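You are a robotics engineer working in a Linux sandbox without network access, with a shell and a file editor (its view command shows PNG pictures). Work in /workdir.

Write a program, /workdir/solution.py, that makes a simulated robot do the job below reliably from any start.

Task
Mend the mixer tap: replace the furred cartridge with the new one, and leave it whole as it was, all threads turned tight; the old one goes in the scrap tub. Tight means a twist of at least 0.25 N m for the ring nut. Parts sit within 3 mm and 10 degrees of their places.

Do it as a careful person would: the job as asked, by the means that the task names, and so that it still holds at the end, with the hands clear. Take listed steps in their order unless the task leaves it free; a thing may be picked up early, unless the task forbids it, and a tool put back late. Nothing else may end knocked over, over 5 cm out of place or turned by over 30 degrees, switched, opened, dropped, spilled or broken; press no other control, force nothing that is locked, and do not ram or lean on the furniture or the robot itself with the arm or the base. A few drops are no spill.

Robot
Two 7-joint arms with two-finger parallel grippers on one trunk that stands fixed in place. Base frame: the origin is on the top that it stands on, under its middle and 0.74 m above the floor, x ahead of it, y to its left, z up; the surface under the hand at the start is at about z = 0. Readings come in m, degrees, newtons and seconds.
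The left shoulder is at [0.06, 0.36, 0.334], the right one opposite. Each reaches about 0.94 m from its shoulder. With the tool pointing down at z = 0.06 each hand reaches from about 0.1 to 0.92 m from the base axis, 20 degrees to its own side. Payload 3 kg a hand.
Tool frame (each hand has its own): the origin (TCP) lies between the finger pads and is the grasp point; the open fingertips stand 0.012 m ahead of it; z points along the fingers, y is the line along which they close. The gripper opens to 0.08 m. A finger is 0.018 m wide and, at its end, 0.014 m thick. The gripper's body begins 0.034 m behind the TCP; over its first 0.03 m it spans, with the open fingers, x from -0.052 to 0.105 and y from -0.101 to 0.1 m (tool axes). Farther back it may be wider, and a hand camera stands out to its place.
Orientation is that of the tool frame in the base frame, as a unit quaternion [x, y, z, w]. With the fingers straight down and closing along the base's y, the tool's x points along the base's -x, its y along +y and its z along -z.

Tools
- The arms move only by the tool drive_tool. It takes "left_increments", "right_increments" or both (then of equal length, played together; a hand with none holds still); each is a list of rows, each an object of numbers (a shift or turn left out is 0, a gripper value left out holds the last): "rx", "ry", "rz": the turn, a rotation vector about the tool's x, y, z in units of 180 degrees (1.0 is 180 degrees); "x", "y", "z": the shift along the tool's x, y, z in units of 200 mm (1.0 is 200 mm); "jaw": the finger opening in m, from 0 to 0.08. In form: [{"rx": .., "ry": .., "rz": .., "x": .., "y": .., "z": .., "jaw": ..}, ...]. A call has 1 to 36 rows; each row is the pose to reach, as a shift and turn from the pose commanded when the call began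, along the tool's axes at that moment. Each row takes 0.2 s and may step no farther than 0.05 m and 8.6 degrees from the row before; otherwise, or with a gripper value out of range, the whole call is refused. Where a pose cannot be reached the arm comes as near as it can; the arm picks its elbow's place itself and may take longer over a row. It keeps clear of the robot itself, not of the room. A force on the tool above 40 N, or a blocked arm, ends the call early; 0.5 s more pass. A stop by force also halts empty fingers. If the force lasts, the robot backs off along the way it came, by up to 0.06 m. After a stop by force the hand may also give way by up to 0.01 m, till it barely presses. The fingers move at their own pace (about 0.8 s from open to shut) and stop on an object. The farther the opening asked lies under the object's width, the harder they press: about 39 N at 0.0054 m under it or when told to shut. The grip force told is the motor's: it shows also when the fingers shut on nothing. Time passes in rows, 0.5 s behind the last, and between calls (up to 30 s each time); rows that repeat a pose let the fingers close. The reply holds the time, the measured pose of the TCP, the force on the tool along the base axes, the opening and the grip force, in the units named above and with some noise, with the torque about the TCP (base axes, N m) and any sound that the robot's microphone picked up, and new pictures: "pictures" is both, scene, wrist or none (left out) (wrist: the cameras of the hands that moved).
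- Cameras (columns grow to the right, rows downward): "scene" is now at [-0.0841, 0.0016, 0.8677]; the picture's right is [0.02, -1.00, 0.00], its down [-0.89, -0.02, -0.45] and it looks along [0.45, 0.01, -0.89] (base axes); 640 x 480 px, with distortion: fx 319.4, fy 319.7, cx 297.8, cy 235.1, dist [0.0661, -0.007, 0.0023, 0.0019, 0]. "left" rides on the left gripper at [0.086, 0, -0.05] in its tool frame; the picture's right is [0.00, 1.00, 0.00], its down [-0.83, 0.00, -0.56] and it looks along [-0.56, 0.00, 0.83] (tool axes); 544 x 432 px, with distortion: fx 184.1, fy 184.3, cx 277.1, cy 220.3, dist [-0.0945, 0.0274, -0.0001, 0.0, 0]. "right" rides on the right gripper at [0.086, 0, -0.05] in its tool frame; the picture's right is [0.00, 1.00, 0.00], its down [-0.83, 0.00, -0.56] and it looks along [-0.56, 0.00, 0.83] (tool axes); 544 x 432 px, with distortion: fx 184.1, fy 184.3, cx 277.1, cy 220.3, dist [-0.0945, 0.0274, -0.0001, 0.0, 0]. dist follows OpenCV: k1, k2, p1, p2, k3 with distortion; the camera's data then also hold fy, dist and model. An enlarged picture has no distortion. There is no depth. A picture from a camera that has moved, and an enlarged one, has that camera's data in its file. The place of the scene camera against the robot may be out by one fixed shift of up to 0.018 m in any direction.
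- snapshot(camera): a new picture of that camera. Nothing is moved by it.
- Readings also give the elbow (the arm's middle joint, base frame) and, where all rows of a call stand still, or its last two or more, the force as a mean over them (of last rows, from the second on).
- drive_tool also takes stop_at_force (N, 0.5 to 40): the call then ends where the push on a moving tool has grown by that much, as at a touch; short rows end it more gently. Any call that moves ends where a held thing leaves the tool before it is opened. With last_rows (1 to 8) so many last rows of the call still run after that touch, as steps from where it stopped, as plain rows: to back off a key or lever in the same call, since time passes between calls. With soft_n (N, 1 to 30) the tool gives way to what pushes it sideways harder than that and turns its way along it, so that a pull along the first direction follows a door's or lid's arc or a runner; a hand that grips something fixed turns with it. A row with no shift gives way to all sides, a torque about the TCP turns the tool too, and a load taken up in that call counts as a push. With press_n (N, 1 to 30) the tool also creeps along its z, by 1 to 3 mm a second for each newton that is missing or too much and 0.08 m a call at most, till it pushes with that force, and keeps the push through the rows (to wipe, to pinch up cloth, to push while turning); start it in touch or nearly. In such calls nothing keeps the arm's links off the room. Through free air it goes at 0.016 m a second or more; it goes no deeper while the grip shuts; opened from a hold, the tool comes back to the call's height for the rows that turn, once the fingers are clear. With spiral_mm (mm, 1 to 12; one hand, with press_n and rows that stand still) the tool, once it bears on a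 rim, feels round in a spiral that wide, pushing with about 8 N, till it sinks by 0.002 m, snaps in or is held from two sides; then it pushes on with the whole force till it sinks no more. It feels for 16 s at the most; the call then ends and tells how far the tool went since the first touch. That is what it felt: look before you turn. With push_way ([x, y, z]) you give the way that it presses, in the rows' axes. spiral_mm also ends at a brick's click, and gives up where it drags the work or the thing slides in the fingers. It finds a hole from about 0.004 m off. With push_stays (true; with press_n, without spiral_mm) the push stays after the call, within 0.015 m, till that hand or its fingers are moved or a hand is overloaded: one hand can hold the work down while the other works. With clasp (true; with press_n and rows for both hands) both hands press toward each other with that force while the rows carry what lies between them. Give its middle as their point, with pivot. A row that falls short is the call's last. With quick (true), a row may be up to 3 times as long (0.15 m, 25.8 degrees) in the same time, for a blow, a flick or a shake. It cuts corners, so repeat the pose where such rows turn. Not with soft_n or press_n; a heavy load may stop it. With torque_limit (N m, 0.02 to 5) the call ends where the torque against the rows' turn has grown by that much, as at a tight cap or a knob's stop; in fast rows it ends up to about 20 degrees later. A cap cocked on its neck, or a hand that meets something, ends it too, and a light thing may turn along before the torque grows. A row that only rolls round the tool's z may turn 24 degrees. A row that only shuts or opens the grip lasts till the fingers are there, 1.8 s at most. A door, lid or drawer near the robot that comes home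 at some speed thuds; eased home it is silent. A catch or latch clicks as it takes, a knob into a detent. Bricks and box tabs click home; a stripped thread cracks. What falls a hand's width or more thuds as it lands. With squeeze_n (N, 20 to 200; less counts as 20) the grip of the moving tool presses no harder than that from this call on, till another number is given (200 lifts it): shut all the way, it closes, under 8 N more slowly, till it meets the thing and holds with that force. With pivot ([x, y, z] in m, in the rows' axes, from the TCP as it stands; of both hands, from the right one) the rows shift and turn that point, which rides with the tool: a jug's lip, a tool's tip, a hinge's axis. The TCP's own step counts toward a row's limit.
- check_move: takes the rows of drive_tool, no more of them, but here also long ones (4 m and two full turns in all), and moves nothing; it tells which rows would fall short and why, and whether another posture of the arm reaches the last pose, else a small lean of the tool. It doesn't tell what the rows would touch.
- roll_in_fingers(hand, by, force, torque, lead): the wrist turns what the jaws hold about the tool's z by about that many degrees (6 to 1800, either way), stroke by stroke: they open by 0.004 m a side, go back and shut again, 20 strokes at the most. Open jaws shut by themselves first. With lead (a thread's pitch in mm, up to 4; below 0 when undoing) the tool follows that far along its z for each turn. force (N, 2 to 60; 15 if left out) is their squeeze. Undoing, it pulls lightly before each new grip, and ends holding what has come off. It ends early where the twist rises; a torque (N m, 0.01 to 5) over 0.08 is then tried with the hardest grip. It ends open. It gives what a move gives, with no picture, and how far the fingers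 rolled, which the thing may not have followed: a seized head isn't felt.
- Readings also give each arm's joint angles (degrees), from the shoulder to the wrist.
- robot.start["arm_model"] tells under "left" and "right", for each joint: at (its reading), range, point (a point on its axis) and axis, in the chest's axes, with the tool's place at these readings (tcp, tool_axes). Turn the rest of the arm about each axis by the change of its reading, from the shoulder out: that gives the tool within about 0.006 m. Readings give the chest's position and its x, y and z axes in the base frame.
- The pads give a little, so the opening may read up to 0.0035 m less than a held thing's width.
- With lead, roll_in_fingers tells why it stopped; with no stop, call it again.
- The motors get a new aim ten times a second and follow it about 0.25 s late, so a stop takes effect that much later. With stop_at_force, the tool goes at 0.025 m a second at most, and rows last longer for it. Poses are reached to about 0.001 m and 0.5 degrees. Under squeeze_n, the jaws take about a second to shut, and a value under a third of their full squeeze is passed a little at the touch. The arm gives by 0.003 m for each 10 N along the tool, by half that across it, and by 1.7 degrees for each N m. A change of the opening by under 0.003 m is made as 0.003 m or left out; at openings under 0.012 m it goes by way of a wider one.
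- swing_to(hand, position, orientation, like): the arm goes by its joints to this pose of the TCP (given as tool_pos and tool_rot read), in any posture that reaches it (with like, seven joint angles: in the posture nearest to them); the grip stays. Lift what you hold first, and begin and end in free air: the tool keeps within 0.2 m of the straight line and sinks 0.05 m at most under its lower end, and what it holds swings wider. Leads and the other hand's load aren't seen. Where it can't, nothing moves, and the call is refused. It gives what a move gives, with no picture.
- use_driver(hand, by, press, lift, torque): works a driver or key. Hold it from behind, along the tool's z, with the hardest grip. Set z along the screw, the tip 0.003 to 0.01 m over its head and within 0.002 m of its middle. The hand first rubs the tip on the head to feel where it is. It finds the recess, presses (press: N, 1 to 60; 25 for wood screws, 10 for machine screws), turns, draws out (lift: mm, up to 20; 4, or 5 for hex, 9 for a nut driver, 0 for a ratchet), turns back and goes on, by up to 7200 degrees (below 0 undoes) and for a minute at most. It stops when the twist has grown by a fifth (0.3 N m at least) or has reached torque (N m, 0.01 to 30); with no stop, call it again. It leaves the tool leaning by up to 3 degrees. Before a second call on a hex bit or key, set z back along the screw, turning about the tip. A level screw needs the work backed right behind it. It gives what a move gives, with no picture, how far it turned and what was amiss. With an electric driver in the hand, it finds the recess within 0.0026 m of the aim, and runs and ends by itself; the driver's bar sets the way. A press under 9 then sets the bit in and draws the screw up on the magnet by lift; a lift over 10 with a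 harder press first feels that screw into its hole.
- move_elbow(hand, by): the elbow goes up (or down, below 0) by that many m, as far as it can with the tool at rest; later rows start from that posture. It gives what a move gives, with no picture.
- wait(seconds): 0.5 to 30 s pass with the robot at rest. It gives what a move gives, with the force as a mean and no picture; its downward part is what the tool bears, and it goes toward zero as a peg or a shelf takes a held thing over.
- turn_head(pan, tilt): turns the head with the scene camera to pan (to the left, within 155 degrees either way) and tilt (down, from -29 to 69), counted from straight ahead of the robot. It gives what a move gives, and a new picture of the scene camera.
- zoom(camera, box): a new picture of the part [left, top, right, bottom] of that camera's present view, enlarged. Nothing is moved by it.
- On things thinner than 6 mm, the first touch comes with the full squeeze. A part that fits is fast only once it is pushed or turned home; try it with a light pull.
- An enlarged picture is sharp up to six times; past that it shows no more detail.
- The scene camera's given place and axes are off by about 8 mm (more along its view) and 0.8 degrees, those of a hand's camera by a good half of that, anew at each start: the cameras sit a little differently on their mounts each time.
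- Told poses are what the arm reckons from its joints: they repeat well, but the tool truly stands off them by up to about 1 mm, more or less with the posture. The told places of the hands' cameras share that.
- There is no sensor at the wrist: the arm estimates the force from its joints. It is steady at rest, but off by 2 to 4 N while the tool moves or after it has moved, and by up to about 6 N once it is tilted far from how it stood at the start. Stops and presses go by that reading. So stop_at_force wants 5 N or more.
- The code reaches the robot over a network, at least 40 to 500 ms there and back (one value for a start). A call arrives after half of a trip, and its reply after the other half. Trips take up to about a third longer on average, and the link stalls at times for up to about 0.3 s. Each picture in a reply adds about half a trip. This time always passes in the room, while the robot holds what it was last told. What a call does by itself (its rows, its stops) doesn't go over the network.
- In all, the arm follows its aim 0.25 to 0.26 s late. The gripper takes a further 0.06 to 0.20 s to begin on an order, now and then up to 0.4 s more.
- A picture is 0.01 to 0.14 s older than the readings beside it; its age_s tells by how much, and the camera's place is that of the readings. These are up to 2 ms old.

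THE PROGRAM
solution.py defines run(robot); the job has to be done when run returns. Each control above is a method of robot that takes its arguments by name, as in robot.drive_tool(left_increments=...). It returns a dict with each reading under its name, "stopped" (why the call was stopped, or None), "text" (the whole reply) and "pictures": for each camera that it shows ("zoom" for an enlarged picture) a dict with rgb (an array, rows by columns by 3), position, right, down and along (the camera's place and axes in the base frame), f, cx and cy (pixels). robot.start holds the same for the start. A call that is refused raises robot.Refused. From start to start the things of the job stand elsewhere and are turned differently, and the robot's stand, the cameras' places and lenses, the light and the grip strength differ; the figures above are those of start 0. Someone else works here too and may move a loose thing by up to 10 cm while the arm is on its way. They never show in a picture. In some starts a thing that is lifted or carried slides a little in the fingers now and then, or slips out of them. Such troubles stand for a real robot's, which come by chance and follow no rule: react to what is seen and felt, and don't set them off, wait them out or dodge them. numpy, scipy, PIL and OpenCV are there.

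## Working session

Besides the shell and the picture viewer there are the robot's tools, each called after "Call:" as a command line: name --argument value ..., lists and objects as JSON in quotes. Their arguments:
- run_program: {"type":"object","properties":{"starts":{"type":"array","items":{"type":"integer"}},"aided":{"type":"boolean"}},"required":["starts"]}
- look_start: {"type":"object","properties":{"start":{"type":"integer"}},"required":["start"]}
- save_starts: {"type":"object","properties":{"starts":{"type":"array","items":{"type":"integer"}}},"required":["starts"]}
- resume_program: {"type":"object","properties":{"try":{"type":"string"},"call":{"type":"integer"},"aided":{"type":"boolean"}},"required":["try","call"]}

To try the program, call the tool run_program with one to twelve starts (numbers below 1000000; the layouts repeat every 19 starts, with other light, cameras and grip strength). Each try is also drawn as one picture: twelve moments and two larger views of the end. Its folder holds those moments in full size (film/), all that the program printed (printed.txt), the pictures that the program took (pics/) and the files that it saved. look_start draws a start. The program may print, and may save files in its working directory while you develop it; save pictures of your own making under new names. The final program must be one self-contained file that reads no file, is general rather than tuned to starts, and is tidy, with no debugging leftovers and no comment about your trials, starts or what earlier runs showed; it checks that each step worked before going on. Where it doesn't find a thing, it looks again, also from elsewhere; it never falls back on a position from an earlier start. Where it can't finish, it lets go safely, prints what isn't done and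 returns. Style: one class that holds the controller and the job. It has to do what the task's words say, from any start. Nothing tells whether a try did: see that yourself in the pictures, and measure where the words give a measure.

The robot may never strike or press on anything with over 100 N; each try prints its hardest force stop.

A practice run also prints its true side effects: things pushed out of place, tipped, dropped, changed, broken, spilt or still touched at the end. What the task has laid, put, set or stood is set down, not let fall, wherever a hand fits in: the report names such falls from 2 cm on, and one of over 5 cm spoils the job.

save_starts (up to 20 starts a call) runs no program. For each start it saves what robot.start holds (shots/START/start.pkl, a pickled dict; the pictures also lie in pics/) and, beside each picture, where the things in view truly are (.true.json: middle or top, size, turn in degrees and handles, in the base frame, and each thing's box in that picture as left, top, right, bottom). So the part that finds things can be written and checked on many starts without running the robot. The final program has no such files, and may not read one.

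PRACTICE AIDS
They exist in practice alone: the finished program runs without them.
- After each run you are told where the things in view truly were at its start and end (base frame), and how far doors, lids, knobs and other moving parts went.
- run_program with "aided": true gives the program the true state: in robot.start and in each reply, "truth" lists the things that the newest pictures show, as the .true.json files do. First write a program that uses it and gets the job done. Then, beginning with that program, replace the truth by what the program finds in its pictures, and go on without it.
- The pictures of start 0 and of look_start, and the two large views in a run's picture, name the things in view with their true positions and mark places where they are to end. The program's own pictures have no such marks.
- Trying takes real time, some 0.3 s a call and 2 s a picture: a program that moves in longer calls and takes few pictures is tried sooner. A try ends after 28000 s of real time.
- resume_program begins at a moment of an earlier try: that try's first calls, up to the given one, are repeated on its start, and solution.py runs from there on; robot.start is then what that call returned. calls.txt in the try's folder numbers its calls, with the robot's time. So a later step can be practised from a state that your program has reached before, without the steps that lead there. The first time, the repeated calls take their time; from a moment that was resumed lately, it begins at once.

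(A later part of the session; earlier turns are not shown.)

```bash
cd /workdir && sed -n 520,960p src/tap.py
```

```text
    def tool(self, hand='right'):
        return nudge(self.now[hand + '_tool_pos'], Rotation.from_quat(self.now[hand + '_tool_rot']).as_rotvec())

    def resync(self):
        self.aim = self.tool()
        self.at = pose_of(self.aim, bearing(self.aim[:3, 3]) + 14 - self.now['right_joint angles'][6])

    def drive(self, *goals, step=0.03, turn=8.0, rest=0, jaw=None, **how):
        """Moves through the goals; tells whether a stop that was asked for ended the move."""
        poses = between(self.at, goals, step, turn)
        poses += poses[-1:] * rest
        while poses:
            count = 1
            while count < min(36, len(poses)) and abs(poses[count][3] - self.at[3]) < 165:
                count += 1
            batch, poses = poses[:count], poses[count:]
            reply = self.ask('drive_tool', right_increments=increments(self.aim, batch, jaw), **how)
            short = 'out of reach' in reply['text']
            if "on the row's line" in reply['text']:
                self.at = np.r_[batch[-1][:2], self.tool()[2, 3], batch[-1][3:]]
                self.aim = tool_frame(self.at)
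            elif reply['stopped'] or short:
                self.resync()
            else:
                self.at, self.aim = batch[-1], tool_frame(batch[-1])
            self.feel_hold(reply)
            if short or (reply['stopped'] and not how):
                raise RuntimeError('the arm was stopped on its way: ' + (reply['stopped'] or 'out of reach'))
            if reply['stopped']:
                return True
        return False

    def feel_hold(self, reply):
        name = self.held
        if name and ('left the tool' in reply['text'] or self.now['right_gripper_width'] < 0.6 * PARTS[name]['width']):
            self.held, self.lost[name] = None, self.tool()[:3, 3]
            self.ask('wait', seconds=2)
            self.resync()
            raise RuntimeError(f'the {name} slipped out of the fingers')

    def jaws(self, opening, rest=0):
        self.ask('drive_tool', right_increments=[{'jaw': float(opening)}] * (1 + rest))
        return self.now['right_gripper_width']

    def settle(self):
        """Takes out what the tool still stands off its commanded place."""
        goal = self.at
        for _ in range(3):
            error = self.tool()[:3, 3] - goal[:3]
            if np.linalg.norm(error[:2]) < 0.0004 and abs(error[2]) < 0.001:
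                break
            self.aim[:3, 3] += 0.7 * error
            self.drive(goal, rest=1)

    def raise_elbow(self):
        """Brings the elbow back over the line from shoulder to hand, from which turning the hand swings it."""
        if abs(within(frame([*SHOULDER, 0], bearing(self.at)), self.now['right_elbow'])[1]) > 0.07:
            goal = self.at
            reply = self.ask('move_elbow', hand='right', by=0.2)
            self.resync()
            self.feel_hold(reply)
            self.drive(goal)

    def follow(self, way, jaw=None):
        self.drive(*way[:-1], jaw=jaw)
        self.raise_elbow()
        self.drive(way[-1], rest=1)

    def descend(self, pose, near, force, step):
        """Goes straight down toward a pose till the tool bears; tells whether it got as near as asked."""
        for _ in range(6):
            before = self.tool()[2, 3]
            self.drive(raised(pose, -0.003), step=step, stop_at_force=force)
            if self.tool()[2, 3] - pose[2] < near:
                return True
            if before - self.tool()[2, 3] < 0.0007:
                break
        return False

    def reaches(self, goals):
        poses = between(self.at, goals, 1.0, 60)
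        poses = poses[::-(len(poses) // 36 + 1)][::-1]
        return 'every row is in reach' in self.ask('check_move', right_increments=increments(self.aim, poses))['text']

    def park_left(self):
        start = self.tool('left')
        here = np.r_[start[:3, 3], yaw_of(start), 0]
        goal = np.array([0.36, 0.86, max(here[2], 0.48), 60, 0])
        poses = between(here, [np.r_[here[:2], goal[2], here[3:]], goal], 0.04, 8)
        self.ask('drive_tool', left_increments=increments(start, poses))

    # ---- keeping clear

    def boxes(self, skip=()):
        boxes = []
        for name, place in self.where.items():
            if name not in skip:
                boxes += [(place, box) for box in FIXTURES[name]] if name in FIXTURES else [box_round(name, place)]
        return boxes

    def spacing(self, points, skip=()):
        """How far the points lie beside and over each thing's boxes (below 0: within)."""
        beside, over = [np.ones(points.shape[:-1])], [np.ones(points.shape[:-1])]
        for place, (x0, x1, y0, y1, _, top) in self.boxes(skip):
            x, y, z = np.moveaxis(within(place, points), -1, 0)
            x, y = np.maximum(x0 - x, x - x1), np.maximum(y0 - y, y - y1)
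            beside.append(np.hypot(x.clip(0), y.clip(0)) + np.maximum(x, y).clip(None, 0))
            over.append(z - top)
        return np.array(beside), np.array(over)

    def hand_points(self, pose, jaw, laden=False):
        fingers = [(x, side * (jaw / 2 + out), z) for x in (-0.009, 0, 0.009) for side in (-1, 1)
                   for out, z in ((0, 0.012), (0.007, 0.012), (0.014, 0.012), (0.02, -0.005), (0.027, -0.02))]
        load = apply(self.grasp, outline(self.held)) if laden and self.held else np.zeros((0, 3))
        hand = tool_frame(pose)
        return np.r_[apply(hand, np.r_[fingers, BODY, load]), apply(frame(apply(hand, (0, 0, -0.15)), bearing(pose)), FOREARM)]

    def gap(self, pose, jaw, skip=()):
        """The least distance of the hand from the things."""
        beside, over = self.spacing(self.hand_points(pose, jaw), skip)
        return (np.hypot(beside.clip(0), over.clip(0)) + np.maximum(beside, over).clip(None, 0)).min()

    def route(self, goal, then=()):
        """A way to the goal that passes over all things, or None. A load is carried as low as they allow."""
        for via in ([], [np.r_[0.38, -0.08, self.at[2:4], 0], np.r_[0.38, -0.08, goal[2:4], 0]]):
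            way = np.array([self.at, *between(self.at, [*via, goal], 0.03, 8)])
            jaw = self.now['right_gripper_width'] if self.held else 0.08
            points = np.array([self.hand_points(pose, jaw, laden=True) for pose in way])
            beside, over = self.spacing(points)
            lift = np.where(beside < 0.02, 0.012 - over, -1).max((0, 2))
            lift = np.maximum(lift, (0.045 if self.held else 0.09) - points[..., 2].min(1))
            heights = ndimage.maximum_filter1d(way[:, 2] + (lift if self.held else lift.clip(0)), 3)
            way[:, 2] = np.minimum(np.maximum.accumulate(heights), np.maximum.accumulate(heights[::-1])[::-1])
            if way[:, 2].max() < 0.55 and self.reaches([*way, goal, *then]):
                return [*way, goal]
        return None

    def travel(self, goal, jaw=None):
        way = self.route(goal)
        if way is None:
            raise RuntimeError(f'there is no free way to {np.round(goal[:3], 3)}')
        self.follow(way, jaw)

    def support(self, points):
        """The height of the level top under the points: the tap's block, the tub's floor or the table."""
        on_block = (abs(within(self.where['tap'], points)[..., :2]) < (0.05, 0.065)).all(-1)
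        in_tub = (abs(within(self.where['tub'], points)[..., :2]) < 0.058).all(-1)
        return np.where(on_block, 0.035, np.where(in_tub, 0.004, 0.0))

    def table_top(self):
        """Each cell's distance from the edge of the table, as far as that has been seen."""
        patches, count = ndimage.label(ndimage.binary_opening(self.bare, iterations=2))
        top = np.zeros(self.bare.shape, np.uint8)
        if count:
            largest = patches == np.bincount(patches.ravel())[1:].argmax() + 1
            cv2.fillConvexPoly(top, cv2.convexHull(cv2.findNonZero(largest.astype(np.uint8))), 1)
        return ndimage.distance_transform_edt(top) * CELL

    # ---- seeing

    def picture(self, shot):
        return dict(as_picture(shot, self.tool() @ self.mount), table=self.table, tool=self.tool(), tap=self.where['tap'])

    def wide(self):
        self.lens = self.ask('snapshot', camera='right')['pictures']['right']
        if self.table is None:
            self.table = table_colour(self.picture(self.lens))
        return self.picture(self.lens)

    def close(self, point, half):
        """An enlarged picture of what lies within half of a point."""
        whole = self.picture(self.lens)
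        size = np.array(whole['rgb'].shape[1::-1])
        reach = np.minimum(max(half * scale_at(whole, frame(point)), 36) * size / size[1], size / 2)
        middle = np.clip(project(whole, point), reach, size - reach)
        box = [int(edge) for edge in (*(middle - reach), *(middle + reach))]
        return self.picture(self.ask('zoom', camera='right', box=box)['pictures']['zoom'])

    def close_up(self, name, place, margin=0.015):
        centre = centre_of(name, place)
        return self.close(centre, min(np.linalg.norm(apply(place, outline(name)) - centre, axis=1).max(), 0.05) + margin)

    def look_down(self, point, height, leans=(0, 15, 30)):
        """Brings the camera over a point; tells whether it could."""
        turns = sorted(range(-60, 181, 30), key=lambda turn: abs(bearing(point) + turn - self.at[3]))
        for rise, lean, turn in grid((0, 0.05, 0.1), leans, turns):
            pose = np.r_[0, 0, 0, bearing(point) + turn, lean]
            pose[:3] = np.r_[point[:2], height + rise] - apply(tool_frame(pose), self.mount[:3, 3])
            way = at_ease(pose) and self.gap(pose, 0.08) > 0.025 and self.route(pose)
            if way:
                self.follow(way, 0.08)
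                return True
        return False

    def in_view(self, picture, points):
        """Which points the picture shows, with no known thing, nor the hand, in front of them."""
        eye, (width, height) = picture['camera'][:3, 3], picture['rgb'].shape[1::-1]
        pixels = project(picture, points)
        shown = ((pixels > 8) & (pixels < (width - 8, 0.59 * height))).all(-1) & (np.linalg.norm(points - eye, axis=-1) < 0.6)
        load = [box_round(self.held, self.tool() @ self.grasp)] if self.held else []
        for place, box in self.boxes() + load:
            start, end = within(place, points[shown]), within(place, eye)
            sides = np.reshape(box, (3, 2)).T + [(-0.008, -0.008, -0.008), (0.008, 0.008, 0.002)]
            cross = (sides[:, None] - start) / (end - start + 1e-12)
            shown[shown] = cross.min(0).max(1).clip(0) > cross.max(0).min(1).clip(None, 1)
        return shown

    def watch(self):
        """Looks round from where the hand is: notes the bare table, and the loose things that have been moved."""
        picture = self.wide()
        score, tub = spot(picture, 'tub', self.where['tub'][:3, 3], (0.12, 0.12))
        if score > 0.8:
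            self.where['tub'] = tub
        for name in [name for name in PARTS if name in self.where and name not in self.on_tap]:
            points = apply(self.where[name], model(name)[2][0][1])
            if sample(tones(picture)['bare'], project(picture, points)).mean() > 0.75:
                self.lose(name)
        shown = self.in_view(picture, CELLS)
        self.bare[shown] = sample(tones(picture)['bare'], project(picture, CELLS[shown])) > 0.5
        return picture

    def lose(self, name):
        self.lost[name] = centre_of(name, self.where.pop(name))
        if name in self.on_tap:
            self.on_tap.remove(name)

    def suspects(self, picture, name):
        """The points of a picture at which something unknown lies, the likeliest for the part first."""
        tops = self.support(CELLS)
        points = CELLS + (tops[..., None] + 0.008) * [0, 0, 1]
        seen = {tone: sample(fit, project(picture, points)) for tone, fit in tones(picture).items()}
        odd = 1 - np.select([tops > 0.02, tops > 0], [seen['wood'], seen['grey']], seen['bare'])
        clear_of_robot = np.all([np.linalg.norm(CELLS[..., :2] - foot, axis=-1) > radius
                                 for foot, radius in (((0, 0), 0.09), (SHOULDER, 0.13), (LEFT_SHOULDER, 0.13))], 0)
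        odd *= self.in_view(picture, points) & clear_of_robot & (self.table_top() > 0.01)
        size = PARTS[name]['width'] / 3 / CELL
        odd = ndimage.gaussian_filter(odd * (0.15 + seen[SHAPES[name][0][0]]), size)
        peaks = (odd == ndimage.maximum_filter(odd, 9)) & (odd > 0.06)
        points = points[peaks] - [0, 0, 0.008]
        likely = odd[peaks] / (1 + (np.linalg.norm(points[:, :2] - self.lost[name][:2], axis=1) / 0.25) ** 2)
        return points[np.argsort(-likely)[:4]]

    def inspect(self, name, point, earlier=(), expected=None):
        """Looks down on a point and notes the part's place if it lies there; returns the pictures that show it."""
        if not self.look_down(point, point[2] + PARTS[name]['height'] + 0.13):
            return []
        pictures = [self.close(point + [0, 0, 0.01], 0.1 if name == 'handle' else PARTS[name]['height'] / 2 + 0.04), *earlier]
        fit = None if expected is None else refine(pictures, name, expected, LEVEL)
        needed = FAIR if fit and fit[0] > FAIR else GOOD
        if fit is None or fit[0] < 0.66 or PARTS[name] is CARTRIDGE:
            fit = best_of([identify(pictures, name, point, 0.018)], fit)
        if len(pictures) > 1:
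            fit = best_of([refine(pictures, name, fit[1], FREE)], fit)
        if fit[0] < needed:
            return []
        self.where[name] = fit[1]
        self.lost.pop(name, None)
        return pictures

    def find(self, name):
        """Finds a loose part, first where it was and then from one outlook after the other."""
        if name in self.where:
            place = self.where[name]
            pictures = self.inspect(name, self.under(name, place), expected=place)
            if pictures:
                return pictures
            self.lose(name)
        last = self.lost[name]
        if last[2] > 0.1 and np.linalg.norm(within(self.where['tap'], last)[:2]) < 0.05 and self.find_on_tap(name):
            return []
        for regions in self.hiding_places(name):
            for place, picture in self.sift(name, regions):
                pictures = self.inspect(name, self.under(name, place), [picture])
                if pictures:
                    return pictures
        raise RuntimeError(f'the {name} is nowhere to be seen')

    def hiding_places(self, name):
        """Goes from one outlook to the next, and last to the tub; yields the regions in view where the part may be."""
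        last = self.lost[name][:2]
        outlooks = sorted(OUTLOOKS, key=lambda outlook: np.linalg.norm(outlook - last))
        for outlook, height in [(last, 0.33)] + [(outlook, 0.4) for outlook in outlooks]:
            if self.look_down(outlook, height, (20, 30, 0)):
                yield [(point, 0.06 if name == 'handle' else 0.03) for point in self.suspects(self.watch(), name)]
        floor = self.where['tub'][:3, 3] + [0, 0, 0.004]
        if self.look_down(floor, 0.22):
            yield [(floor, 0.048)]

    def sift(self, name, regions):
        """Enlarges each region (point, reach); returns the places and pictures that may show the part, best first."""
        found = []
        for point, reach in regions:
            picture = self.close(point + [0, 0, 0.01], reach + PARTS[name]['height'] / 2 + 0.02)
            found.append((*identify([picture], name, point, reach), picture))
            if found[-1][0] > 0.65:
                break
        return [(place, picture) for score, place, picture in sorted(found, key=lambda fit: -fit[0]) if score > FAIR]

    def under(self, name, place):
        centre = centre_of(name, place)
        return np.r_[centre[:2], self.support(centre)]

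    def find_on_tap(self, name):
        """Looks at the tap from two sides and notes the part's place if it rests there, seated or not."""
        seat, pictures = self.seat(name), []
        height = max(PARTS[name]['seat'] + PARTS[name]['height'], 0.174) + 0.05
        for yaw in sorted((0, 90), key=lambda yaw: abs(yaw - self.at[3])):
            self.travel(np.r_[seat[:2, 3], height, yaw_of(seat) + yaw, 0], 0.08)
            pictures.append(self.close_up(name, seat, 0.025))
        fit = refine(pictures, name, seat, FREE[[0, 1, 2, 5]])
        places = [seat @ frame(yaw=yaw) for yaw in range(0, PARTS[name]['period'] or 1, 10)]
        shifts = grid(span(0.009, 0.003), span(0.009, 0.003), np.arange(0, 0.05, 0.003))
        score, place = best_of([search(pictures, name, places, shifts, FREE, 8)], fit)
        if score > GOOD:
            self.where[name] = place
            self.on_tap.append(name)
            del self.lost[name]
        return score > GOOD

    def look(self, name, earlier=()):
        """Measures a part anew from where the hand is; tells whether it lies about where it was."""
        place = self.where[name]
        pictures = [self.close_up(name, place), *earlier]
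        freedoms = FREE[[0, 1, 2, 5]] if earlier else LEVEL
        shifts = grid(span(0.009, 0.003), span(0.009, 0.003), [0])
        score, seen = best_of([search(pictures, name, [place], shifts, freedoms, 3)], refine(pictures, name, place, freedoms))
        if score > FAIR:
            self.where[name] = seen
        else:
            self.lose(name)
        return score > FAIR

    def see_grasp(self):
        """The held part's place in the tool frame, as the camera shows it."""
        name, tool = self.held, self.tool()
        place = tool @ self.grasp_seen
        pictures = [self.close_up(name, place)]
        x, y, z = tool[:3, :3].T
        freedoms = [(*x, 0, 0, 0), (*y, 0, 0, 0), (*z, 0, 0, 0), (0, 0, 0, *y)]
        spins = [0]
        if PARTS[name]['period'] == 360:
            freedoms, spins = freedoms + [(0, 0, 0, *place[:3, 2])], span(20, 10)
        places = [turned(name, place, pitch * y) @ frame(yaw=spin) for pitch in span(24, 8) for spin in spins]
        shifts = grid(span(0.012, 0.003), span(0.012, 0.003)) @ [x, z]
        freedoms = np.array(freedoms)
        score, place = best_of([search(pictures, name, places, shifts, freedoms)], refine(pictures, name, place, freedoms))
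        if score < FAIR:
            raise RuntimeError(f'the {name} does not show in the fingers as it should')
        return np.linalg.inv(tool) @ place

    def check_grasp(self):
        """Follows the held part if it has slid in the fingers; tells whether it has."""
        seen = self.see_grasp()
        camera = dict(camera=self.mount, focal=0.1, middle=0, dist=None)
        shift = project(camera, apply(seen, outline(self.held))) - project(camera, apply(self.grasp_seen, outline(self.held)))
        slid = np.linalg.norm(shift, axis=1).mean() > 0.0005
        if slid:
            self.grasp, self.grasp_seen = seen @ np.linalg.inv(self.grasp_seen) @ self.grasp, seen
        return slid

    # ---- taking and setting down

    def seat(self, name):
        return self.where['tap'] @ frame((0, 0, PARTS[name]['seat']))

    def opening(self, name):
        return min(0.08, PARTS[name]['width'] + 0.024)

    def hover(self, name, place, pose):
        """The pose over a grasp at which the fingers are clear of the part."""
        top = apply(place, outline(name))[:, 2].max()
        return raised(pose, max(top - pose[2], 0) + 0.04)

    def grasp_pose(self, name, place, turn, lean):
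        """The pose for taking a part across its axis, with the fingertips just clear of what it rests on."""
        tilt = tilt_of(place)
        yaw = np.degrees(np.arctan2(place[1, 2], place[0, 2])) if 8 < tilt < 172 else yaw_of(place)
        hand = tool_frame([*apply(place, (0, 0, PARTS[name]['grip' if tilt < 40 else 'waist'])), yaw + turn, lean])
        lowest = apply(place, outline(name))[:, 2].min()
        return raised(pose_of(hand), max(0, lowest + 0.001 - apply(hand, FINGERTIPS)[:, 2].min()))

    def grasps(self, name):
        """The ways to take a part, as (turn, lean, opening), the best first."""
        place, options = self.where[name], []
        tilt = tilt_of(place)
        if 8 < tilt < 172:
            turns = [0, 180]
        elif name == 'handle':
            turns = [0, 20, -20, 40, -40, 140, -140, 160, -160, 180] if tilt < 90 else [90, -90]
        else:
            turns = range(-180, 180, 90 if name == 'adapter' else 15)
        skip = self.on_tap + ['tap'] if name in self.on_tap else [name]
        for turn, lean in grid(turns, (0, 15, 30, 45) if tilt <= 8 else (-30, -15, 0, 15, 30, 45)):
            pose = self.grasp_pose(name, place, turn, lean)
            if not at_ease(pose):
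                continue
            landing_lean, _, lacking = landing(name, np.linalg.inv(tool_frame(pose)) @ place)
            cost = abs(turn) / 3 + 2 * abs(lean) + abs(landing_lean) / 2 + 300 * lacking * (name != 'old cartridge')
            for opening, extra in ((self.opening(name), 0), (PARTS[name]['width'] + 0.008, 40)):
                gap = self.gap(pose, opening, skip)
                if gap > 0:
                    options.append((cost + extra + 2000 * max(0, 0.025 - gap) + 1e5 * max(0, 0.006 - gap), turn, lean, opening))
        return [option[1:] for option in sorted(options)]

    def plan_grasp(self, name, serves):
        """The best grasp in reach and the way to it; one that serves for what comes next, if there is any."""
        place, options = self.where[name], self.grasps(name)
        for choosy in (True, False):
            for turn, lean, opening in options:
                pose = self.grasp_pose(name, place, turn, lean)
                if not choosy or serves(name, np.linalg.inv(tool_frame(pose)) @ place) is not None:
                    way = self.route(self.hover(name, place, pose), [pose])
                    if way:
                        return turn, lean, opening, way
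        raise RuntimeError(f'the fingers cannot get at the {name}')

    def pick(self, name, serves=lambda name, grasp: True):
        """Takes a part and lifts it clear, off the tap as well."""
        pictures = [] if name in self.on_tap else self.find(name)
        turn, lean, opening, way = self.plan_grasp(name, serves)
        self.follow(way, opening)
        if not self.look(name, pictures):
            raise RuntimeError(f'the {name} is no longer where it was')
        place = self.where[name]
        if name in self.on_tap and np.linalg.norm(within(self.seat(name), place[:3, 3])) < 0.002:
            place = self.seat(name)
        pose = self.grasp_pose(name, place, turn, lean)
        self.drive(np.r_[pose[:2], self.at[2], pose[3:]])
        self.settle()
        if self.drive(pose, step=0.005, stop_at_force=10) and not self.descend(raised(pose, 0.003), -0.002, 10, 0.002):
            raise RuntimeError(f'the fingers met something over the {name}')
        self.settle()
        if abs(self.jaws(0, 1) - PARTS[name]['width']) > 0.003:
            raise RuntimeError(f'the fingers did not close on the {name}')
        if name == 'nut' and name in self.on_tap:
            self.unscrew()
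            place = self.tool() @ np.linalg.inv(tool_frame(pose)) @ place
        self.grasp = np.linalg.inv(self.tool()) @ place
        self.grasp[1, 3] -= apply(self.grasp, (0, 0, PARTS[name]['waist']))[1]
        self.held, self.grasp_seen, self.taken_at = name, self.grasp, pose[:2]
        del self.where[name]
```

```bash
cd /workdir && sed -n 960,1367p src/tap.py
```

```text
        del self.where[name]
        if name in self.on_tap:
            self.on_tap.remove(name)
        self.grasp_seen = self.see_grasp()
        self.drive(raised(self.at, 0.012), step=0.003)
        self.rise()

    def rise(self):
        """Lifts the hand straight up till it and its load are over all that is near."""
        points = self.hand_points(self.at, self.now['right_gripper_width'], laden=True)
        beside, over = self.spacing(points)
        lift = max(np.where(beside < 0.005, 0.015 - over, 0).max(), 0.03 - points[:, 2].min())
        if lift > 0.001:
            self.drive(raised(self.at, min(lift, 0.12)), step=0.01)

    def release(self):
        """Opens the fingers as far as there is room and lifts them clear."""
        name, self.held = self.held, None
        place = self.tool() @ self.grasp
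        roomy = self.gap(self.at, self.opening(name), self.on_tap + ['tap'] * (name in self.on_tap)) > 0.003
        self.jaws(self.opening(name) if roomy else PARTS[name]['width'] + 0.008, 1)
        self.where[name] = place
        self.drive(self.hover(name, place, self.at), step=0.012, rest=1)

    def free_spots(self):
        """Poses for setting the held part down on bare table, near the tap and well clear of all else, best first."""
        name, tap = self.held, self.where['tap']
        lean, height, lacking = landing(name, self.grasp)
        standing = not lacking and abs(lean) < 35
        clear = ndimage.distance_transform_edt(self.bare) * CELL + 0.008
        reach = np.linalg.norm(CELLS[..., :2] - SHOULDER, axis=-1)
        usable = (self.table_top() > 0.07) & (clear > 0.03) & (abs(reach - 0.51) < 0.21) & (self.support(CELLS) == 0)
        usable &= (np.linalg.norm(CELLS[..., :2], axis=-1) > 0.2) & (np.linalg.norm(CELLS[..., :2] - LEFT_SHOULDER, axis=-1) > 0.29)
        points = CELLS[::3, ::3][usable[::3, ::3]]
        trips = tap[:3, 3] + np.linspace(0.2, 1, 9)[:, None, None] * (points - tap[:3, 3])
        crossing = self.spacing(trips, ['tap', *self.on_tap])[0].min((0, 1)) < 0.045
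        options, wanted = [], 0.05 if standing else 0.14
        for turn in (0, 30, -30, 60, -60, 90, 120, 150, 180):
            yaw = turn + (yaw_of(tap) - yaw_of(tool_frame([0, 0, 0, 0, lean]) @ self.grasp) if standing else 0)
            edge = points[:, None] + apply(tool_frame([0, 0, 0, yaw, lean]) @ self.grasp, outline(name))
            cells = np.moveaxis((edge - CELLS[0, 0])[..., :2] / CELL, -1, 0)
            room = np.minimum(self.spacing(edge)[0].min(0), ndimage.map_coordinates(clear, cells, order=1)).min(1)
            costs = np.linalg.norm(points - tap[:3, 3], axis=1) + 10 * (wanted - room).clip(0) + 0.1 * crossing + abs(turn) / 1500
            options += [(cost, *point[:2], yaw) for cost, point in zip(costs[room > 0.015], points[room > 0.015])]
        offered = [self.taken_at] * 2
        for _, x, y, yaw in sorted(options):
            if (np.linalg.norm(np.array(offered) - (x, y), axis=1) < 0.04).sum() < 2:
                pose = pose_of(tool_frame([x, y, height, yaw, lean]))
                upright = np.r_[x, y, PARTS[name]['grip'], pose[3], 0]
                if all(at_ease(hand) and self.gap(hand, self.opening(name)) > 0.007
                       and self.gap(hand, 0.08, ['tub'] + COVERS) > 0.025 for hand in (pose, upright)):
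                    offered.append((x, y))
                    yield pose

    def tub_poses(self, name, grasp):
        """Poses for laying a part in the tub, with their best first."""
        lean, height, _ = landing(name, grasp)
        tub = self.where['tub']
        for x, y in sorted(grid(span(0.02, 0.02), span(0.02, 0.02)), key=np.linalg.norm):
            for turn in (0, 30, -30, 60, -60, 90, 120, 150):
                hand = tool_frame([0, 0, height + 0.004, bearing(tub[:3, 3]) + turn, lean])
                hand[:2, 3] = (apply(tub, (x, y, 0)) - centre_of(name, hand @ grasp))[:2]
                pose = pose_of(hand)
                inside = abs(within(tub, apply(hand @ grasp, outline(name)))[:, :2]).max() < 0.048
                if inside and at_ease(pose) and self.gap(pose, self.opening(name), [name]) > 0.008:
                    yield pose

    def tub_pose(self, name, grasp):
        return next(self.tub_poses(name, grasp), None)

    def set_down(self, poses):
        """Carries the held part to the best of the poses in reach, lowers it till it bears and lets go; tells whether it could."""
        name = self.held
        for _ in range(4):
            self.look_round()
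            pose, way = next(((pose, way) for pose, _ in zip(poses(), range(40))
                              if (way := self.route(raised(pose, 0.045), [pose, raised(pose, 0.11)]))), (None, None))
            if way is None:
                break
            self.follow(way)
            tub = self.where['tub'][:3, 3]
            slid = self.check_grasp()
            if name == 'old cartridge':
                self.watch()
            if slid or np.linalg.norm(self.where['tub'][:3, 3] - tub) > 0.012:
                continue
            self.drive(raised(pose, 0.006), step=0.005, stop_at_force=12)
            if self.descend(pose, 0.004, 7, 0.001):
                self.release()
                return True
            self.rise()
        return False

    def look_round(self):
        """Watches, and takes up the new cartridge's place again if it was moved, as it is tall enough to be hit."""
        picture = self.watch()
        if 'new cartridge' in self.lost:
            points = self.suspects(picture, 'new cartridge')[:2]
            for place, _ in self.sift('new cartridge', [(point, 0.03) for point in points])[:1]:
                self.where['new cartridge'] = place
                del self.lost['new cartridge']

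    def park(self):
        """Sets the held part on the table and looks where it has come to rest."""
        name = self.held
        if not self.set_down(self.free_spots):
            raise RuntimeError(f'there is no place to set the {name} down')
        if tilt_of(self.where[name]) > 3:
            point = self.under(name, self.where[name])
            if not self.inspect(name, point, [self.close_up(name, self.where[name], 0.03)]):
                self.lose(name)
        else:
            self.where[name][2, 3] = 0
            self.look(name)

    # ---- the ring nut

    def nut_pose(self, height, turn):
        """The pose for turning the nut, with the hand's yaw counted from its bearing."""
        axis = self.where['tap'][:3, 3]
        return np.r_[axis[:2], height, bearing(axis) + turn, 0]

    def regrip(self, pose):
        self.jaws(0.062)
        self.drive(pose)
        self.raise_elbow()
        if abs(self.jaws(0, 1) - PARTS['nut']['width']) > 0.003:
            raise RuntimeError('the fingers did not close on the nut')

    def unscrew(self):
        """Turns the nut back, stroke by stroke, till a light pull lifts it."""
        height = self.at[2]
        for _ in range(16):
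            self.regrip(self.nut_pose(height, -20))
            height = min(height + 0.0015 * 135 / 360, PARTS['nut']['seat'] + 0.021)
            self.drive(self.nut_pose(height, 115))
            if not self.drive(self.nut_pose(height + 0.006, 115), step=0.002, stop_at_force=8):
                return
            self.drive(self.nut_pose(height, 115))
        raise RuntimeError('the nut does not come off')

    def screw(self):
        """Turns the nut on, stroke by stroke, till it has borne well over the twist that counts as tight."""
        lowest = PARTS['nut']['seat'] + PARTS['nut']['grip'] - 0.0005
        height = lowest + 0.0045
        for _ in range(16):
            self.regrip(self.nut_pose(height, 115))
            height = max(height - 0.0015 * 135 / 360, lowest)
            if self.drive(self.nut_pose(height - 0.001, -20), turn=6, torque_limit=0.3) and self.tighten() > 0.35:
                return
        raise RuntimeError('the nut does not turn tight')

    def tighten(self):
        """Turns on in small steps; returns the twist that the nut bore, which goes as the fingers open."""
        twists = []
        while len(twists) < 16 and max(twists, default=0) < 0.65:
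            self.drive(self.at - [0, 0, 0, 2, 0], rest=2)
            twists.append(self.now['right_moment'][2])
        self.jaws(0.062, 2)
        return np.mean(sorted(twists)[-2:]) - self.now['right_moment'][2]

    # ---- fitting

    def seat_pose(self, name, grasp):
        """The pose that puts a part, so held, on its seat; None if the grasp does not serve for that."""
        x, _, z = grasp[:3, 3]
        if tilt_of(grasp) < 175 or abs(x) > 0.005 or not -0.004 < z - PARTS[name]['grip'] < 0.005:
            return None
        for yaw in sorted(range(-180, 180, PARTS[name]['period'] or 30), key=abs) if PARTS[name]['period'] < 360 else [0]:
            pose = pose_of(self.seat(name) @ frame(yaw=yaw) @ np.linalg.inv(grasp))
            if at_ease(pose) and self.gap(pose, self.opening(name), ['tap', name, *self.on_tap]) > 0.02:
                return pose
        return None

    def press(self, depth):
        """Pushes straight down, firmly enough to send a push fit home."""
        self.drive(raised(self.at, -depth - 0.016), step=0.001, stop_at_force=30)

    def push_home(self, name):
        """Presses on a part's top with the fingertips, which stand astride its hole."""
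        place, top = self.where[name], PARTS[name]['height'] + 0.012
        pose = np.r_[place[:2, 3], place[2, 3] + top, self.at[3], 0]
        self.drive(raised(pose, 0.03), rest=1, jaw={'dome': 0.034, 'ring': 0.014}.get(name, 0.002))
        self.settle()
        self.drive(raised(pose, 0.002), step=0.005, stop_at_force=12)
        self.press(self.at[2] - PARTS[name]['seat'] - top)
        self.drive(raised(pose, 0.03), step=0.01)

    def insert(self):
        """Brings the held part over the tap, lowers it onto its seat and presses it home; tells whether it could."""
        name = self.held
        top = max([0.135] + [PARTS[below]['seat'] + PARTS[below]['height'] for below in self.on_tap])
        over = top - PARTS[name]['seat']
        self.look_round()
        for _ in range(3):
            pose = self.seat_pose(name, self.grasp)
            way = pose is not None and self.route(raised(pose, over + 0.012), [pose])
            if not way:
                return False
            self.follow(way)
            if not self.check_grasp():
                break
        else:
            return False
        self.drive(raised(pose, over + 0.004), step=0.005)
        self.settle()
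        self.snapped = False
        if not self.descend(pose, PARTS[name]['proud'], 10, 0.002):
            self.drive(self.at, rest=8, press_n=12, spiral_mm=3)
            self.drive(raised(self.at, 0.006), rest=1)
            self.resync()
            if not self.descend(np.r_[self.at[:2], pose[2:]], PARTS[name]['proud'], 10, 0.002):
                raise RuntimeError(f'the {name} does not go onto its seat')
        if name != 'nut' and (name != 'ring' or self.tool()[2, 3] > pose[2] + 0.001):
            self.press(self.at[2] - pose[2])
        self.on_tap.append(name)
        return True

    def seated(self, name):
        """Whether the part just put on the tap sits as it should. One that is proud or has not snapped gets a push."""
        for pushed in (False, True):
            self.lose(name)
            if not self.find_on_tap(name):
                return False
            error, period = np.linalg.inv(self.seat(name)) @ self.where[name], PARTS[name]['period']
            turn = wrap(yaw_of(error), period) if period else 0
            if np.hypot(*error[:2, 3]) > 0.0025 or max(abs(turn), tilt_of(error)) > 9:
                return False
            home = abs(error[2, 3]) < 0.0013
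            if pushed or name == 'nut' or home and (self.snapped or name not in ('dome', 'handle')):
                return home
            self.push_home(name)

    # ---- the steps; each tells whether it is done

    def survey(self):
        """Finds the leaflet, the tub and the tap with the scene camera, the arms out of its view."""
        self.park_left()
        self.drive(np.r_[self.at[:2], max(self.at[2], 0.4), self.at[3:]], [0.5, -0.45, 0.42, 0, 0], jaw=0.08)
        regions = {'leaflet': ((0.6, 0, 0), 0.75), 'tub': ((0.33, 0, 0), 0.7), 'tap': ((0.35, 0, 0), 0.55)}
        for pan in (None, 15, -15, 0):
            reply = self.ask('snapshot', camera='scene') if pan is None else self.ask('turn_head', pan=pan, tilt=60)
            picture = as_picture(reply['pictures']['scene'])
            picture['table'] = table_colour(picture)
            for name, (centre, least) in regions.items():
                score, place = spot(picture, name, centre, (0.25, 0.42))
                if score > least:
                    self.where[name] = place
            if all(name in self.where for name in regions):
                self.where.update({name: self.seat(name) for name in self.on_tap})
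                return True
        raise RuntimeError('not in view: ' + ', '.join(name for name in regions if name not in self.where))

    def calibrate(self):
        """Measures the handle from several sides, which gives both the tap's place and the hand camera's mount."""
        marks = np.array([(-0.04, 0, 0.031), (-0.02, 0, 0.031), (0.02, 0, 0.031), (0, 0.02, 0.031), (0, -0.02, 0.031)])
        views = []

        def unpack(values):
            return MOUNT @ nudge(values[:3], values[3:6]), frame([*values[6:8], PARTS['handle']['seat']], values[8])

        def misfit(values):
            mount, handle = unpack(values)
            errors = [(project(dict(picture, camera=picture['tool'] @ mount), apply(handle, marks)) - pixels).ravel()
                      / scale_at(picture, handle) for picture, pixels in views]
            return np.concatenate(errors + [values[:3] / 30, values[3:6] / 50]) * 1000

        self.look_down(OUTLOOKS[1], 0.4, (20,))
        self.wide()
        for ahead, height, yaw in ((0, 0.28, 0), (0, 0.22, 0), (0.06, 0.23, 0), (0, 0.22, 90), (0.06, 0.23, 90), (0, 0.22, 180), (0, 0.27, 180)):
            handle = self.seat('handle')
            goal = pose_of(tool_frame([*apply(handle @ frame(yaw=yaw), (ahead, 0, 0))[:2], height, yaw_of(handle) + yaw, 0]))
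            way = self.gap(goal, 0.08, self.on_tap) > 0.02 and self.route(goal)
            if not way:
                continue
            self.follow(way)
            reach = 0.021 if views else 0.045
            picture = self.close(apply(handle, (-0.01, 0, 0.031)), reach + 0.025)
            places = [handle @ frame(yaw=turn) for turn in span(0 if views else 15, 5)]
            score, seen = search([picture], 'handle', places, grid(span(reach, 0.003), span(reach, 0.003), span(0.012, 0.012)), FREE[[0, 1, 2, 5]])
            if score < GOOD:
                continue
            views.append((picture, project(picture, apply(seen, marks))))
            fit = least_squares(misfit, np.r_[np.zeros(6), seen[:2, 3], yaw_of(seen)], loss='soft_l1', f_scale=0.3, x_scale='jac')
            self.mount, handle = unpack(fit.x)
            shift = frame(np.r_[handle[:2, 3] - self.where['tap'][:2, 3], 0])
            self.where.update(leaflet=shift @ self.where['leaflet'], tub=shift @ self.where['tub'])
            self.where['tap'] = frame([*handle[:2, 3], 0], yaw_of(handle))
            self.where.update({name: self.seat(name) for name in self.on_tap})
        return len(views) >= 5 and fit.fun.std() < 0.7

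    def take_stock(self):
        """Maps the bare table and finds the new cartridge."""
        self.lost['new cartridge'] = self.where['tap'][:3, 3]
        for outlook in OUTLOOKS[3::-1]:
            if self.look_down(outlook, 0.4, (20, 30, 0)):
                self.look_round()
        if 'new cartridge' in self.lost:
            self.find('new cartridge')
        return True

    def take_off(self, name):
        if name in self.lost:
            self.find(name)
        if not self.held and not self.stands(name):
            self.pick(name)
        if self.held:
            self.park()
        return self.stands(name)

    def stands(self, name):
        return name in self.where and tilt_of(self.where[name]) < 4 and abs(self.where[name][2, 3]) < 0.002

    def scrap(self, name):
        if name in self.lost:
            self.find(name)
        if not self.held and not self.in_tub(name):
            self.pick(name, self.tub_pose)
        if self.held and self.set_down(lambda: self.tub_poses(name, self.grasp)):
            self.watch()
            if name in self.where:
                self.look(name)
        elif self.held:
            self.park()
        return self.in_tub(name)

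    def in_tub(self, name):
        return name in self.where and (within(self.where['tub'], apply(self.where[name], outline(name)))[:, :2] ** 2).max() < 0.062 ** 2

    def put_on(self, name):
        if not self.held:
            if name in self.lost:
                self.find(name)
            self.pick(name, self.seat_pose)
            if self.insert():
                if name == 'nut':
                    self.held, self.where[name] = None, self.seat(name) @ frame((0, 0, 0.0045))
                    self.screw()
                    self.rise()
                else:
                    self.release()
                return self.seated(name)
        self.park()
        return False

    def withdraw(self):
        self.drive(raised(self.at, 0.06), jaw=0.08)
        return True

    # ---- the whole

    def recover(self):
        """Gets the hand into free air after a step has failed."""
        self.resync()
        if not self.held:
            self.jaws(min(0.08, self.now['right_gripper_width'] + 0.014), 1)
        self.rise()

    def persist(self, step, *arguments):
        """Repeats a step till it is done, from whatever state the last attempt has left."""
        failures, trouble = 0, RuntimeError('it did not come right')
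        for _ in range(12):
            try:
                if failures:
                    self.recover()
                if step(*arguments):
                    return
            except RuntimeError as error:
                print(f'Trying again: {error}.')
                failures, trouble = failures + 1, error
                if failures == 6:
                    break
        raise trouble

    def let_go(self):
        """Sets down what the hand holds, on a free spot or else right where it is, and lifts the hand clear."""
        try:
            self.recover()
            if self.held:
                self.set_down(self.free_spots)
        except RuntimeError:
            self.resync()
        try:
            if self.held:
                self.descend(np.r_[self.at[:2], 0.012, self.at[3:]], 0.002, 7, 0.003)
                self.release()
            self.withdraw()
        except RuntimeError as error:
            print(f'The hand may not be clear: {error}.')

    def mend(self):
        steps = [('survey the table', self.survey), ('measure the tap', self.calibrate), ('find the new cartridge', self.take_stock)]
        steps += [(f'take off the {name}', self.take_off, name) for name in reversed(COVERS)]
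        steps += [('scrap the old cartridge', self.scrap, 'old cartridge')]
        steps += [(f'fit the {name}', self.put_on, name) for name in ['new cartridge'] + COVERS]
        steps += [('draw the hand clear', self.withdraw)]
        for index, (label, *step) in enumerate(steps):
            try:
                self.persist(*step)
            except RuntimeError as error:
                self.let_go()
                print(f'Could not {label}: {error}. Not done: {", ".join(later[0] for later in steps[index:])}.')
                return
        print('The tap is whole again with the new cartridge in it, and the old one is in the tub.')


def run(robot):
    TapMender(robot).mend()
```

```bash
cd /workdir && cat src/dev.py && cat dev/mk.py && cat dev/sh.sh && cat src/x4.py && ls runs | tail -30 && du -sh runs && df -h . | tail -1
```

```text
import pickle, time, traceback
np.set_printoptions(precision=4, suppress=True, linewidth=200)
NAMES = {'new cartridge':'new cartridge','furred cartridge':'old cartridge','ring nut':'nut','dome cover':'dome','hot stop ring':'ring','stem adapter':'adapter','mixer handle':'handle','scrap tub':'tub','leaflet':'leaflet'}
OFF = {'handle':(-.0365,0,.018),'new cartridge':(-.0013,0,.0395),'old cartridge':(-.0013,0,.0395)}
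LAST=[None]; CAP=2000
def _wrapfit(f):
    def g(*a,**k):
        r=f(*a,**k); LAST[0]=r[0]; return r
    return g
best_of=_wrapfit(best_of); refine=_wrapfit(refine)
class Dev(TapMender):
    def __init__(self, robot):
        self.truth={}; self.log=[]; self.t=0; self.calls=0; self.seen=[]; self.tag=[]; self.ms=[]
        super().__init__(robot); self.note(robot.start)
    def say(self,*a): print('%6.1f #%d'%(self.t,self.calls),*a,flush=True)
    def note(self, r):
        self.t=r.get('time_s',self.t)
        if r.get('truth'):
            self.seen=[NAMES[t['name']] for t in r['truth']]
            for t in r['truth']: self.truth[NAMES[t['name']]]=t
        elif r.get('pictures'): self.seen=[]
    def ask(self, control, **kw):
        self.calls+=1
        if self.t>CAP: raise Exception('time cap')
        r=super().ask(control, **kw); self.note(r); self.ms.append(self.now['right_moment'][2])
        extra=[x for x in r["text"].split("\n") if not x.startswith(("right joints allow","left joints allow",'left_','right_','chest','head pan','time_s','every row','hardest press','stops so far'))]
        if extra and control not in ('zoom','snapshot','move_elbow','wait'):
            s=' | '.join(e.replace("; the commanded pose now lies on the row's line, as far along as the tool got",'').replace('the force on the tool changed by as much as was asked','force').replace('(right hand)','')[:200] for e in extra)
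            if 'unscrew' not in self.tag: self.say('     ',control,s,'z',self.now['right_tool_pos'][2],'F',self.now['right_wrist_force'],'w',self.now['right_gripper_width'])
        return r
    def keep(self,p):
        d={k:p[k] for k in ('camera','focal','middle','dist','table','tool','tap')}
        d.update(png=cv2.imencode('.png',p['rgb'])[1].tobytes(),tag='/'.join(self.tag),t=self.t,call=self.calls,truth={k:self.truth[k] for k in self.seen},where={k:v.copy() for k,v in self.where.items()},held=self.held,grasp=self.grasp,lost=dict(self.lost),on_tap=list(self.on_tap),bare=np.packbits(self.bare))
        self.log.append(d); return p
    def wide(self): return self.keep(super().wide())
    def close(self,*a): return self.keep(super().close(*a))
    def err(self,name,P):
        s='q %.2f at %s yaw %.1f tilt %.1f'%(LAST[0] or 0,P[:3,3],yaw_of(P),tilt_of(P))
        if name in self.seen:
            t=self.truth[name]; c=apply(P,OFF.get(name,(0,0,PARTS[name]['height']/2)))
            s+=' | err %s yaw %.0f tilt %.0f'%(((c-t['centre'])*1000).round(1),wrap(yaw_of(P)-t['yaw']-90),t['tilt'])
        return s
    def look(self,name,*a):
        ok=super().look(name,*a); self.say('  look',name,self.err(name,self.where[name]) if ok else 'NOT SEEN q %.2f'%LAST[0]); return ok
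    def inspect(self,name,point,*a,**k):
        r=super().inspect(name,point,*a,**k); self.say('  inspect',name,point,self.err(name,self.where[name]) if r else 'NOT SEEN q %.2f %s'%(LAST[0] or 0,self.truth.get(name))); return r
    def sift(self,name,regions):
        r=super().sift(name,regions); self.say('  sift',name,[p[:2].round(3).tolist() for p,_ in regions],'->',[(round(quality([q],name,p),2),p[:3,3].round(3).tolist(),round(tilt_of(p))) for p,q in r]); return r
    def lose(self,name):
        if 'seated' not in self.tag: self.say('  LOSE',name,self.tag)
        super().lose(name)
    def find_on_tap(self,name):
        r=super().find_on_tap(name); self.say('  on tap?',name,self.err(name,self.where[name]) if r else 'NOT SEEN q %.2f %s'%(LAST[0],self.truth.get(name))); return r
    def see_grasp(self):
        G=super().see_grasp(); s='q %.2f seen-grasp %s pitch %.1f'%(LAST[0],((G-self.grasp)[:3,3]*1000).round(1),180-tilt_of(G))
        if self.held in self.seen: s+=' '+self.err(self.held,self.tool()@self.grasp).split('|')[1]
        self.say('  hold',self.held,s); return G
    def check_grasp(self):
        g=self.grasp; r=super().check_grasp()
        if r: self.say('  SLID',((self.grasp-g)[:3,3]*1000).round(1),np.degrees(Rotation.from_matrix(self.grasp[:3,:3]@g[:3,:3].T).as_rotvec()).round(1))
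        return r
    def plan_grasp(self,name,s):
        r=super().plan_grasp(name,s); self.say('  grasp',name,np.array(r[:3]),r[3][-1]); return r
    def descend(self,pose,*a):
        r=super().descend(pose,*a); self.say('  descend',r,'over %.1f'%((self.tool()[2,3]-pose[2])*1000),'side',((self.tool()[:2,3]-pose[:2])*1000).round(1),pose); self.goal=pose; return r
    def press(self,d):
        z=self.tool()[2,3]; super().press(d); self.say('  pressed by %.1f of %.1f'%((z-self.tool()[2,3])*1000,d*1000),self.now['right_wrist_force'])
    def push_home(self,n): self.say('  PUSH HOME',n,self.snapped); super().push_home(n)
    def tighten(self):
        y=self.at[3]; g=self.now['right_grasp_force']; self.ms=[]; r=super().tighten(); self.say('  tighten by %.0f twist %.2f'%(y-self.at[3],r),self.ms,'grip',g); return r
    def seated(self,name):
        r=super().seated(name); self.say('  SEATED' if r else '  NOT SEATED',name,((self.where[name]-self.seat(name))[:3,3]*1000).round(1) if name in self.where else ''); return r
    def calibrate(self):
        r=super().calibrate(); d=np.linalg.inv(MOUNT)@self.mount
        self.say('  tap',self.where['tap'][:3,3],'yaw %.2f'%yaw_of(self.where['tap']),'mount',(d[:3,3]*1000).round(1),np.degrees(Rotation.from_matrix(d[:3,:3]).as_rotvec()).round(2),'leaflet',self.where['leaflet'][:2,3],round(yaw_of(self.where['leaflet'])),'tub',self.where['tub'][:2,3],r); return r
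    def persist(self,step,*a):
        self.say('STEP',step.__name__,*a); self.states.append(dict(call=self.calls,step=(step.__name__,*a),state=pickle.dumps({k:getattr(self,k) for k in STATE})))
        super().persist(step,*a)
    states=[]
STATE=('mount','table','bare','where','lost','on_tap','held','grasp','grasp_seen','at','aim','taken_at')
def _tagged(n):
    f=getattr(Dev,n)
    def g(self,*a,**k):
        self.tag.append(n)
        try: return f(self,*a,**k)
        finally: self.tag.pop()
    g.__name__=n; setattr(Dev,n,g)
for _n in ('look','inspect','sift','see_grasp','watch','find_on_tap','unscrew','screw','pick','park','insert','seated','calibrate','set_down'): _tagged(_n)
def finish(a,t):
    pickle.dump(a.log,open('log.pkl','wb')); pickle.dump(a.states,open('states.pkl','wb')); print('real %.0f s cpu %.0f s'%(time.time()-t,time.process_time())); print('.'*1700)
def run(robot):
    a=Dev(robot); t=time.time()
    try: a.mend()
    except Exception: print(traceback.format_exc())
    finally: finish(a,t)
"""mk.py [overlay.py] [run step_index]  -> solution.py = tap + dev + (state) + overlay"""
import sys,pickle,base64,zlib
src=open('src/tap.py').read()+open('src/dev.py').read()
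args=sys.argv[1:]
ov=[a for a in args if a.endswith('.py')]; args=[a for a in args if not a.endswith('.py')]
if args:
    S=pickle.load(open('runs/%s/states.pkl'%args[0],'rb'))
    if len(args)==1:
        for i,s in enumerate(S): print(i,s['call'],s['step'])
        sys.exit()
    s=S[int(args[1])]; print('resume at call',s['call'],s['step'])
    src+='\nimport base64,zlib\nSAVED=pickle.loads(zlib.decompress(base64.b64decode(%r)))\nSAVED_STEP=%r\nSAVED_CALL=%d\n'%(base64.b64encode(zlib.compress(s['state'])).decode(),s['step'],s['call'])
    src+='''
def restored(robot,cls=None,exact=True):
    a=(cls or Dev)(robot)
    for k,v in SAVED.items():
        if exact or k not in ('at','aim'): setattr(a,k,v)
    a.calls=SAVED_CALL; a.wide(); return a
def run(robot):
    a=restored(robot); t=time.time(); go=[False]; P=a.persist
    def persist(step,*args):
        go[0]|=(step.__name__,*args)==SAVED_STEP
        if go[0]: P(step,*args)
    a.persist=persist
    try: a.mend()
    except Exception: print(traceback.format_exc())
    finally: finish(a,t)
'''
for o in ov: src+='\n'+open(o).read()
open('solution.py','w').write(src)
#!/bin/bash
# sh.sh run [pattern-from]  : log with check_move lines squeezed
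python3 - "$@" <<'PY'
import sys,re,glob
t=open(glob.glob('/workdir/runs/%s/printed.txt'%sys.argv[1])[0]).read().split('\n')
go=len(sys.argv)<3; n=0; last=''; out=[]
for l in t:
    if not go and re.search(sys.argv[2],l): go=True
    if not go or l.startswith('....'): continue
    if 'check_move' in l:
        n+=1; last=re.sub(r'right hand would fall short: |another posture.*','',l); continue
    if n: out.append('   [%d x] %s'%(n,last[:150])); n=0
    out.append(l[:190])
print('\n'.join(out[:int(sys.argv[3]) if len(sys.argv)>3 else 400]))
PY
def run(robot):
    a=restored(robot,exact=False); t=time.time()
    def show(tag,pic=True):
        r=a.ask('wait',seconds=.5); m=r['right_moment']; f=r['right_wrist_force']
        if pic: a.close(np.array([.355,.1,.135]),.06)
        n=a.truth.get('nut',{})
        print(tag,'cmd %.1f meas %.1f'%(a.at[3],a.at[3]+wrap(yaw_of(a.tool())-a.at[3])),'M',m,'F',f,'w',a.now['right_gripper_width'],a.now['right_grasp_force'],'nut',n.get('yaw'),n.get('centre'),'j7',a.now['right_joint angles'][6])
    try:
        show('start')
        for i in range(14):
            a.drive(a.at-[0,0,0,3,0]); show('a%d'%i,i%2)
        for i in range(16):
            a.drive(a.at-[0,0,0,1.5,0]); show('b%d'%i,i%2)
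        a.jaws(.062,1); show('open')
    except Exception: print(traceback.format_exc())
    finally: finish(a,t)
024_start7
024_start8
025_start5
026_start5
027_start5
028_start10
028_start9
029_start9
030_start10
031_start10
032_start1
032_start14
032_start15
032_start16
032_start17
032_start2
032_start4
032_start6
033_start0
033_start1
033_start11
033_start12
033_start13
033_start14
033_start15
033_start17
033_start18
033_start3
033_start5
033_start6
1.9G	runs
/dev/vda        252G  3.4G   78G   5% /
```

```bash
cd /workdir && for d in runs/033*; do echo $d $(grep -c . $d/printed.txt) $(grep -h "Trying\|SLID\|LOSE\|PUSH HOME" $d/printed.txt | cut -c1-60 | tr '\n' ';'); done; ls runs/033_start1
```

```text
runs/033_start0 129
runs/033_start1 148 725.8 #400 SLID [-0.1 -0. 0.5] [-0. -0.2 -0. ];Trying again: the fingers did not close on the ring.; 783.9 #437 LOSE ring ['pick']; 928.8 #538 SLID [-2.2 -0.1 12.8] [-0. -1.1 -0.3];
runs/033_start11 129
runs/033_start12 136 Trying again: the fingers did not close on the ring.; 645.8 #438 LOSE ring ['pick'];
runs/033_start13 130 310.6 #222 SLID [-0.4 -0.1 1.3] [-0. -0.1 -0. ];
runs/033_start14 136 488.4 #329 SLID [-0.1 0. 1.8] [-0. -0.3 -0. ];
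runs/033_start15 129
runs/033_start17 163 120.0 #94 SLID [-0.7 0. 1.5] [-0. 4.2 -0. ]; 742.0 #470 PUSH HOME dome False;Trying again: the fingers did not close on the ring.; 786.6 #504 LOSE ring ['pick'];
runs/033_start18 133
runs/033_start3 149 95.9 #69 SLID [ 0.7 0. -0.2] [0. 0.4 0.3];Trying again: the new cartridge does not go onto its seat.; 497.1 #283 SLID [-2.4 0.2 0.1] [ 0.1 -2.8 -12.4];
runs/033_start5 125
runs/033_start6 128
calls.txt
film
film.png
log.pkl
pics
printed.txt
solution.py
states.pkl
```

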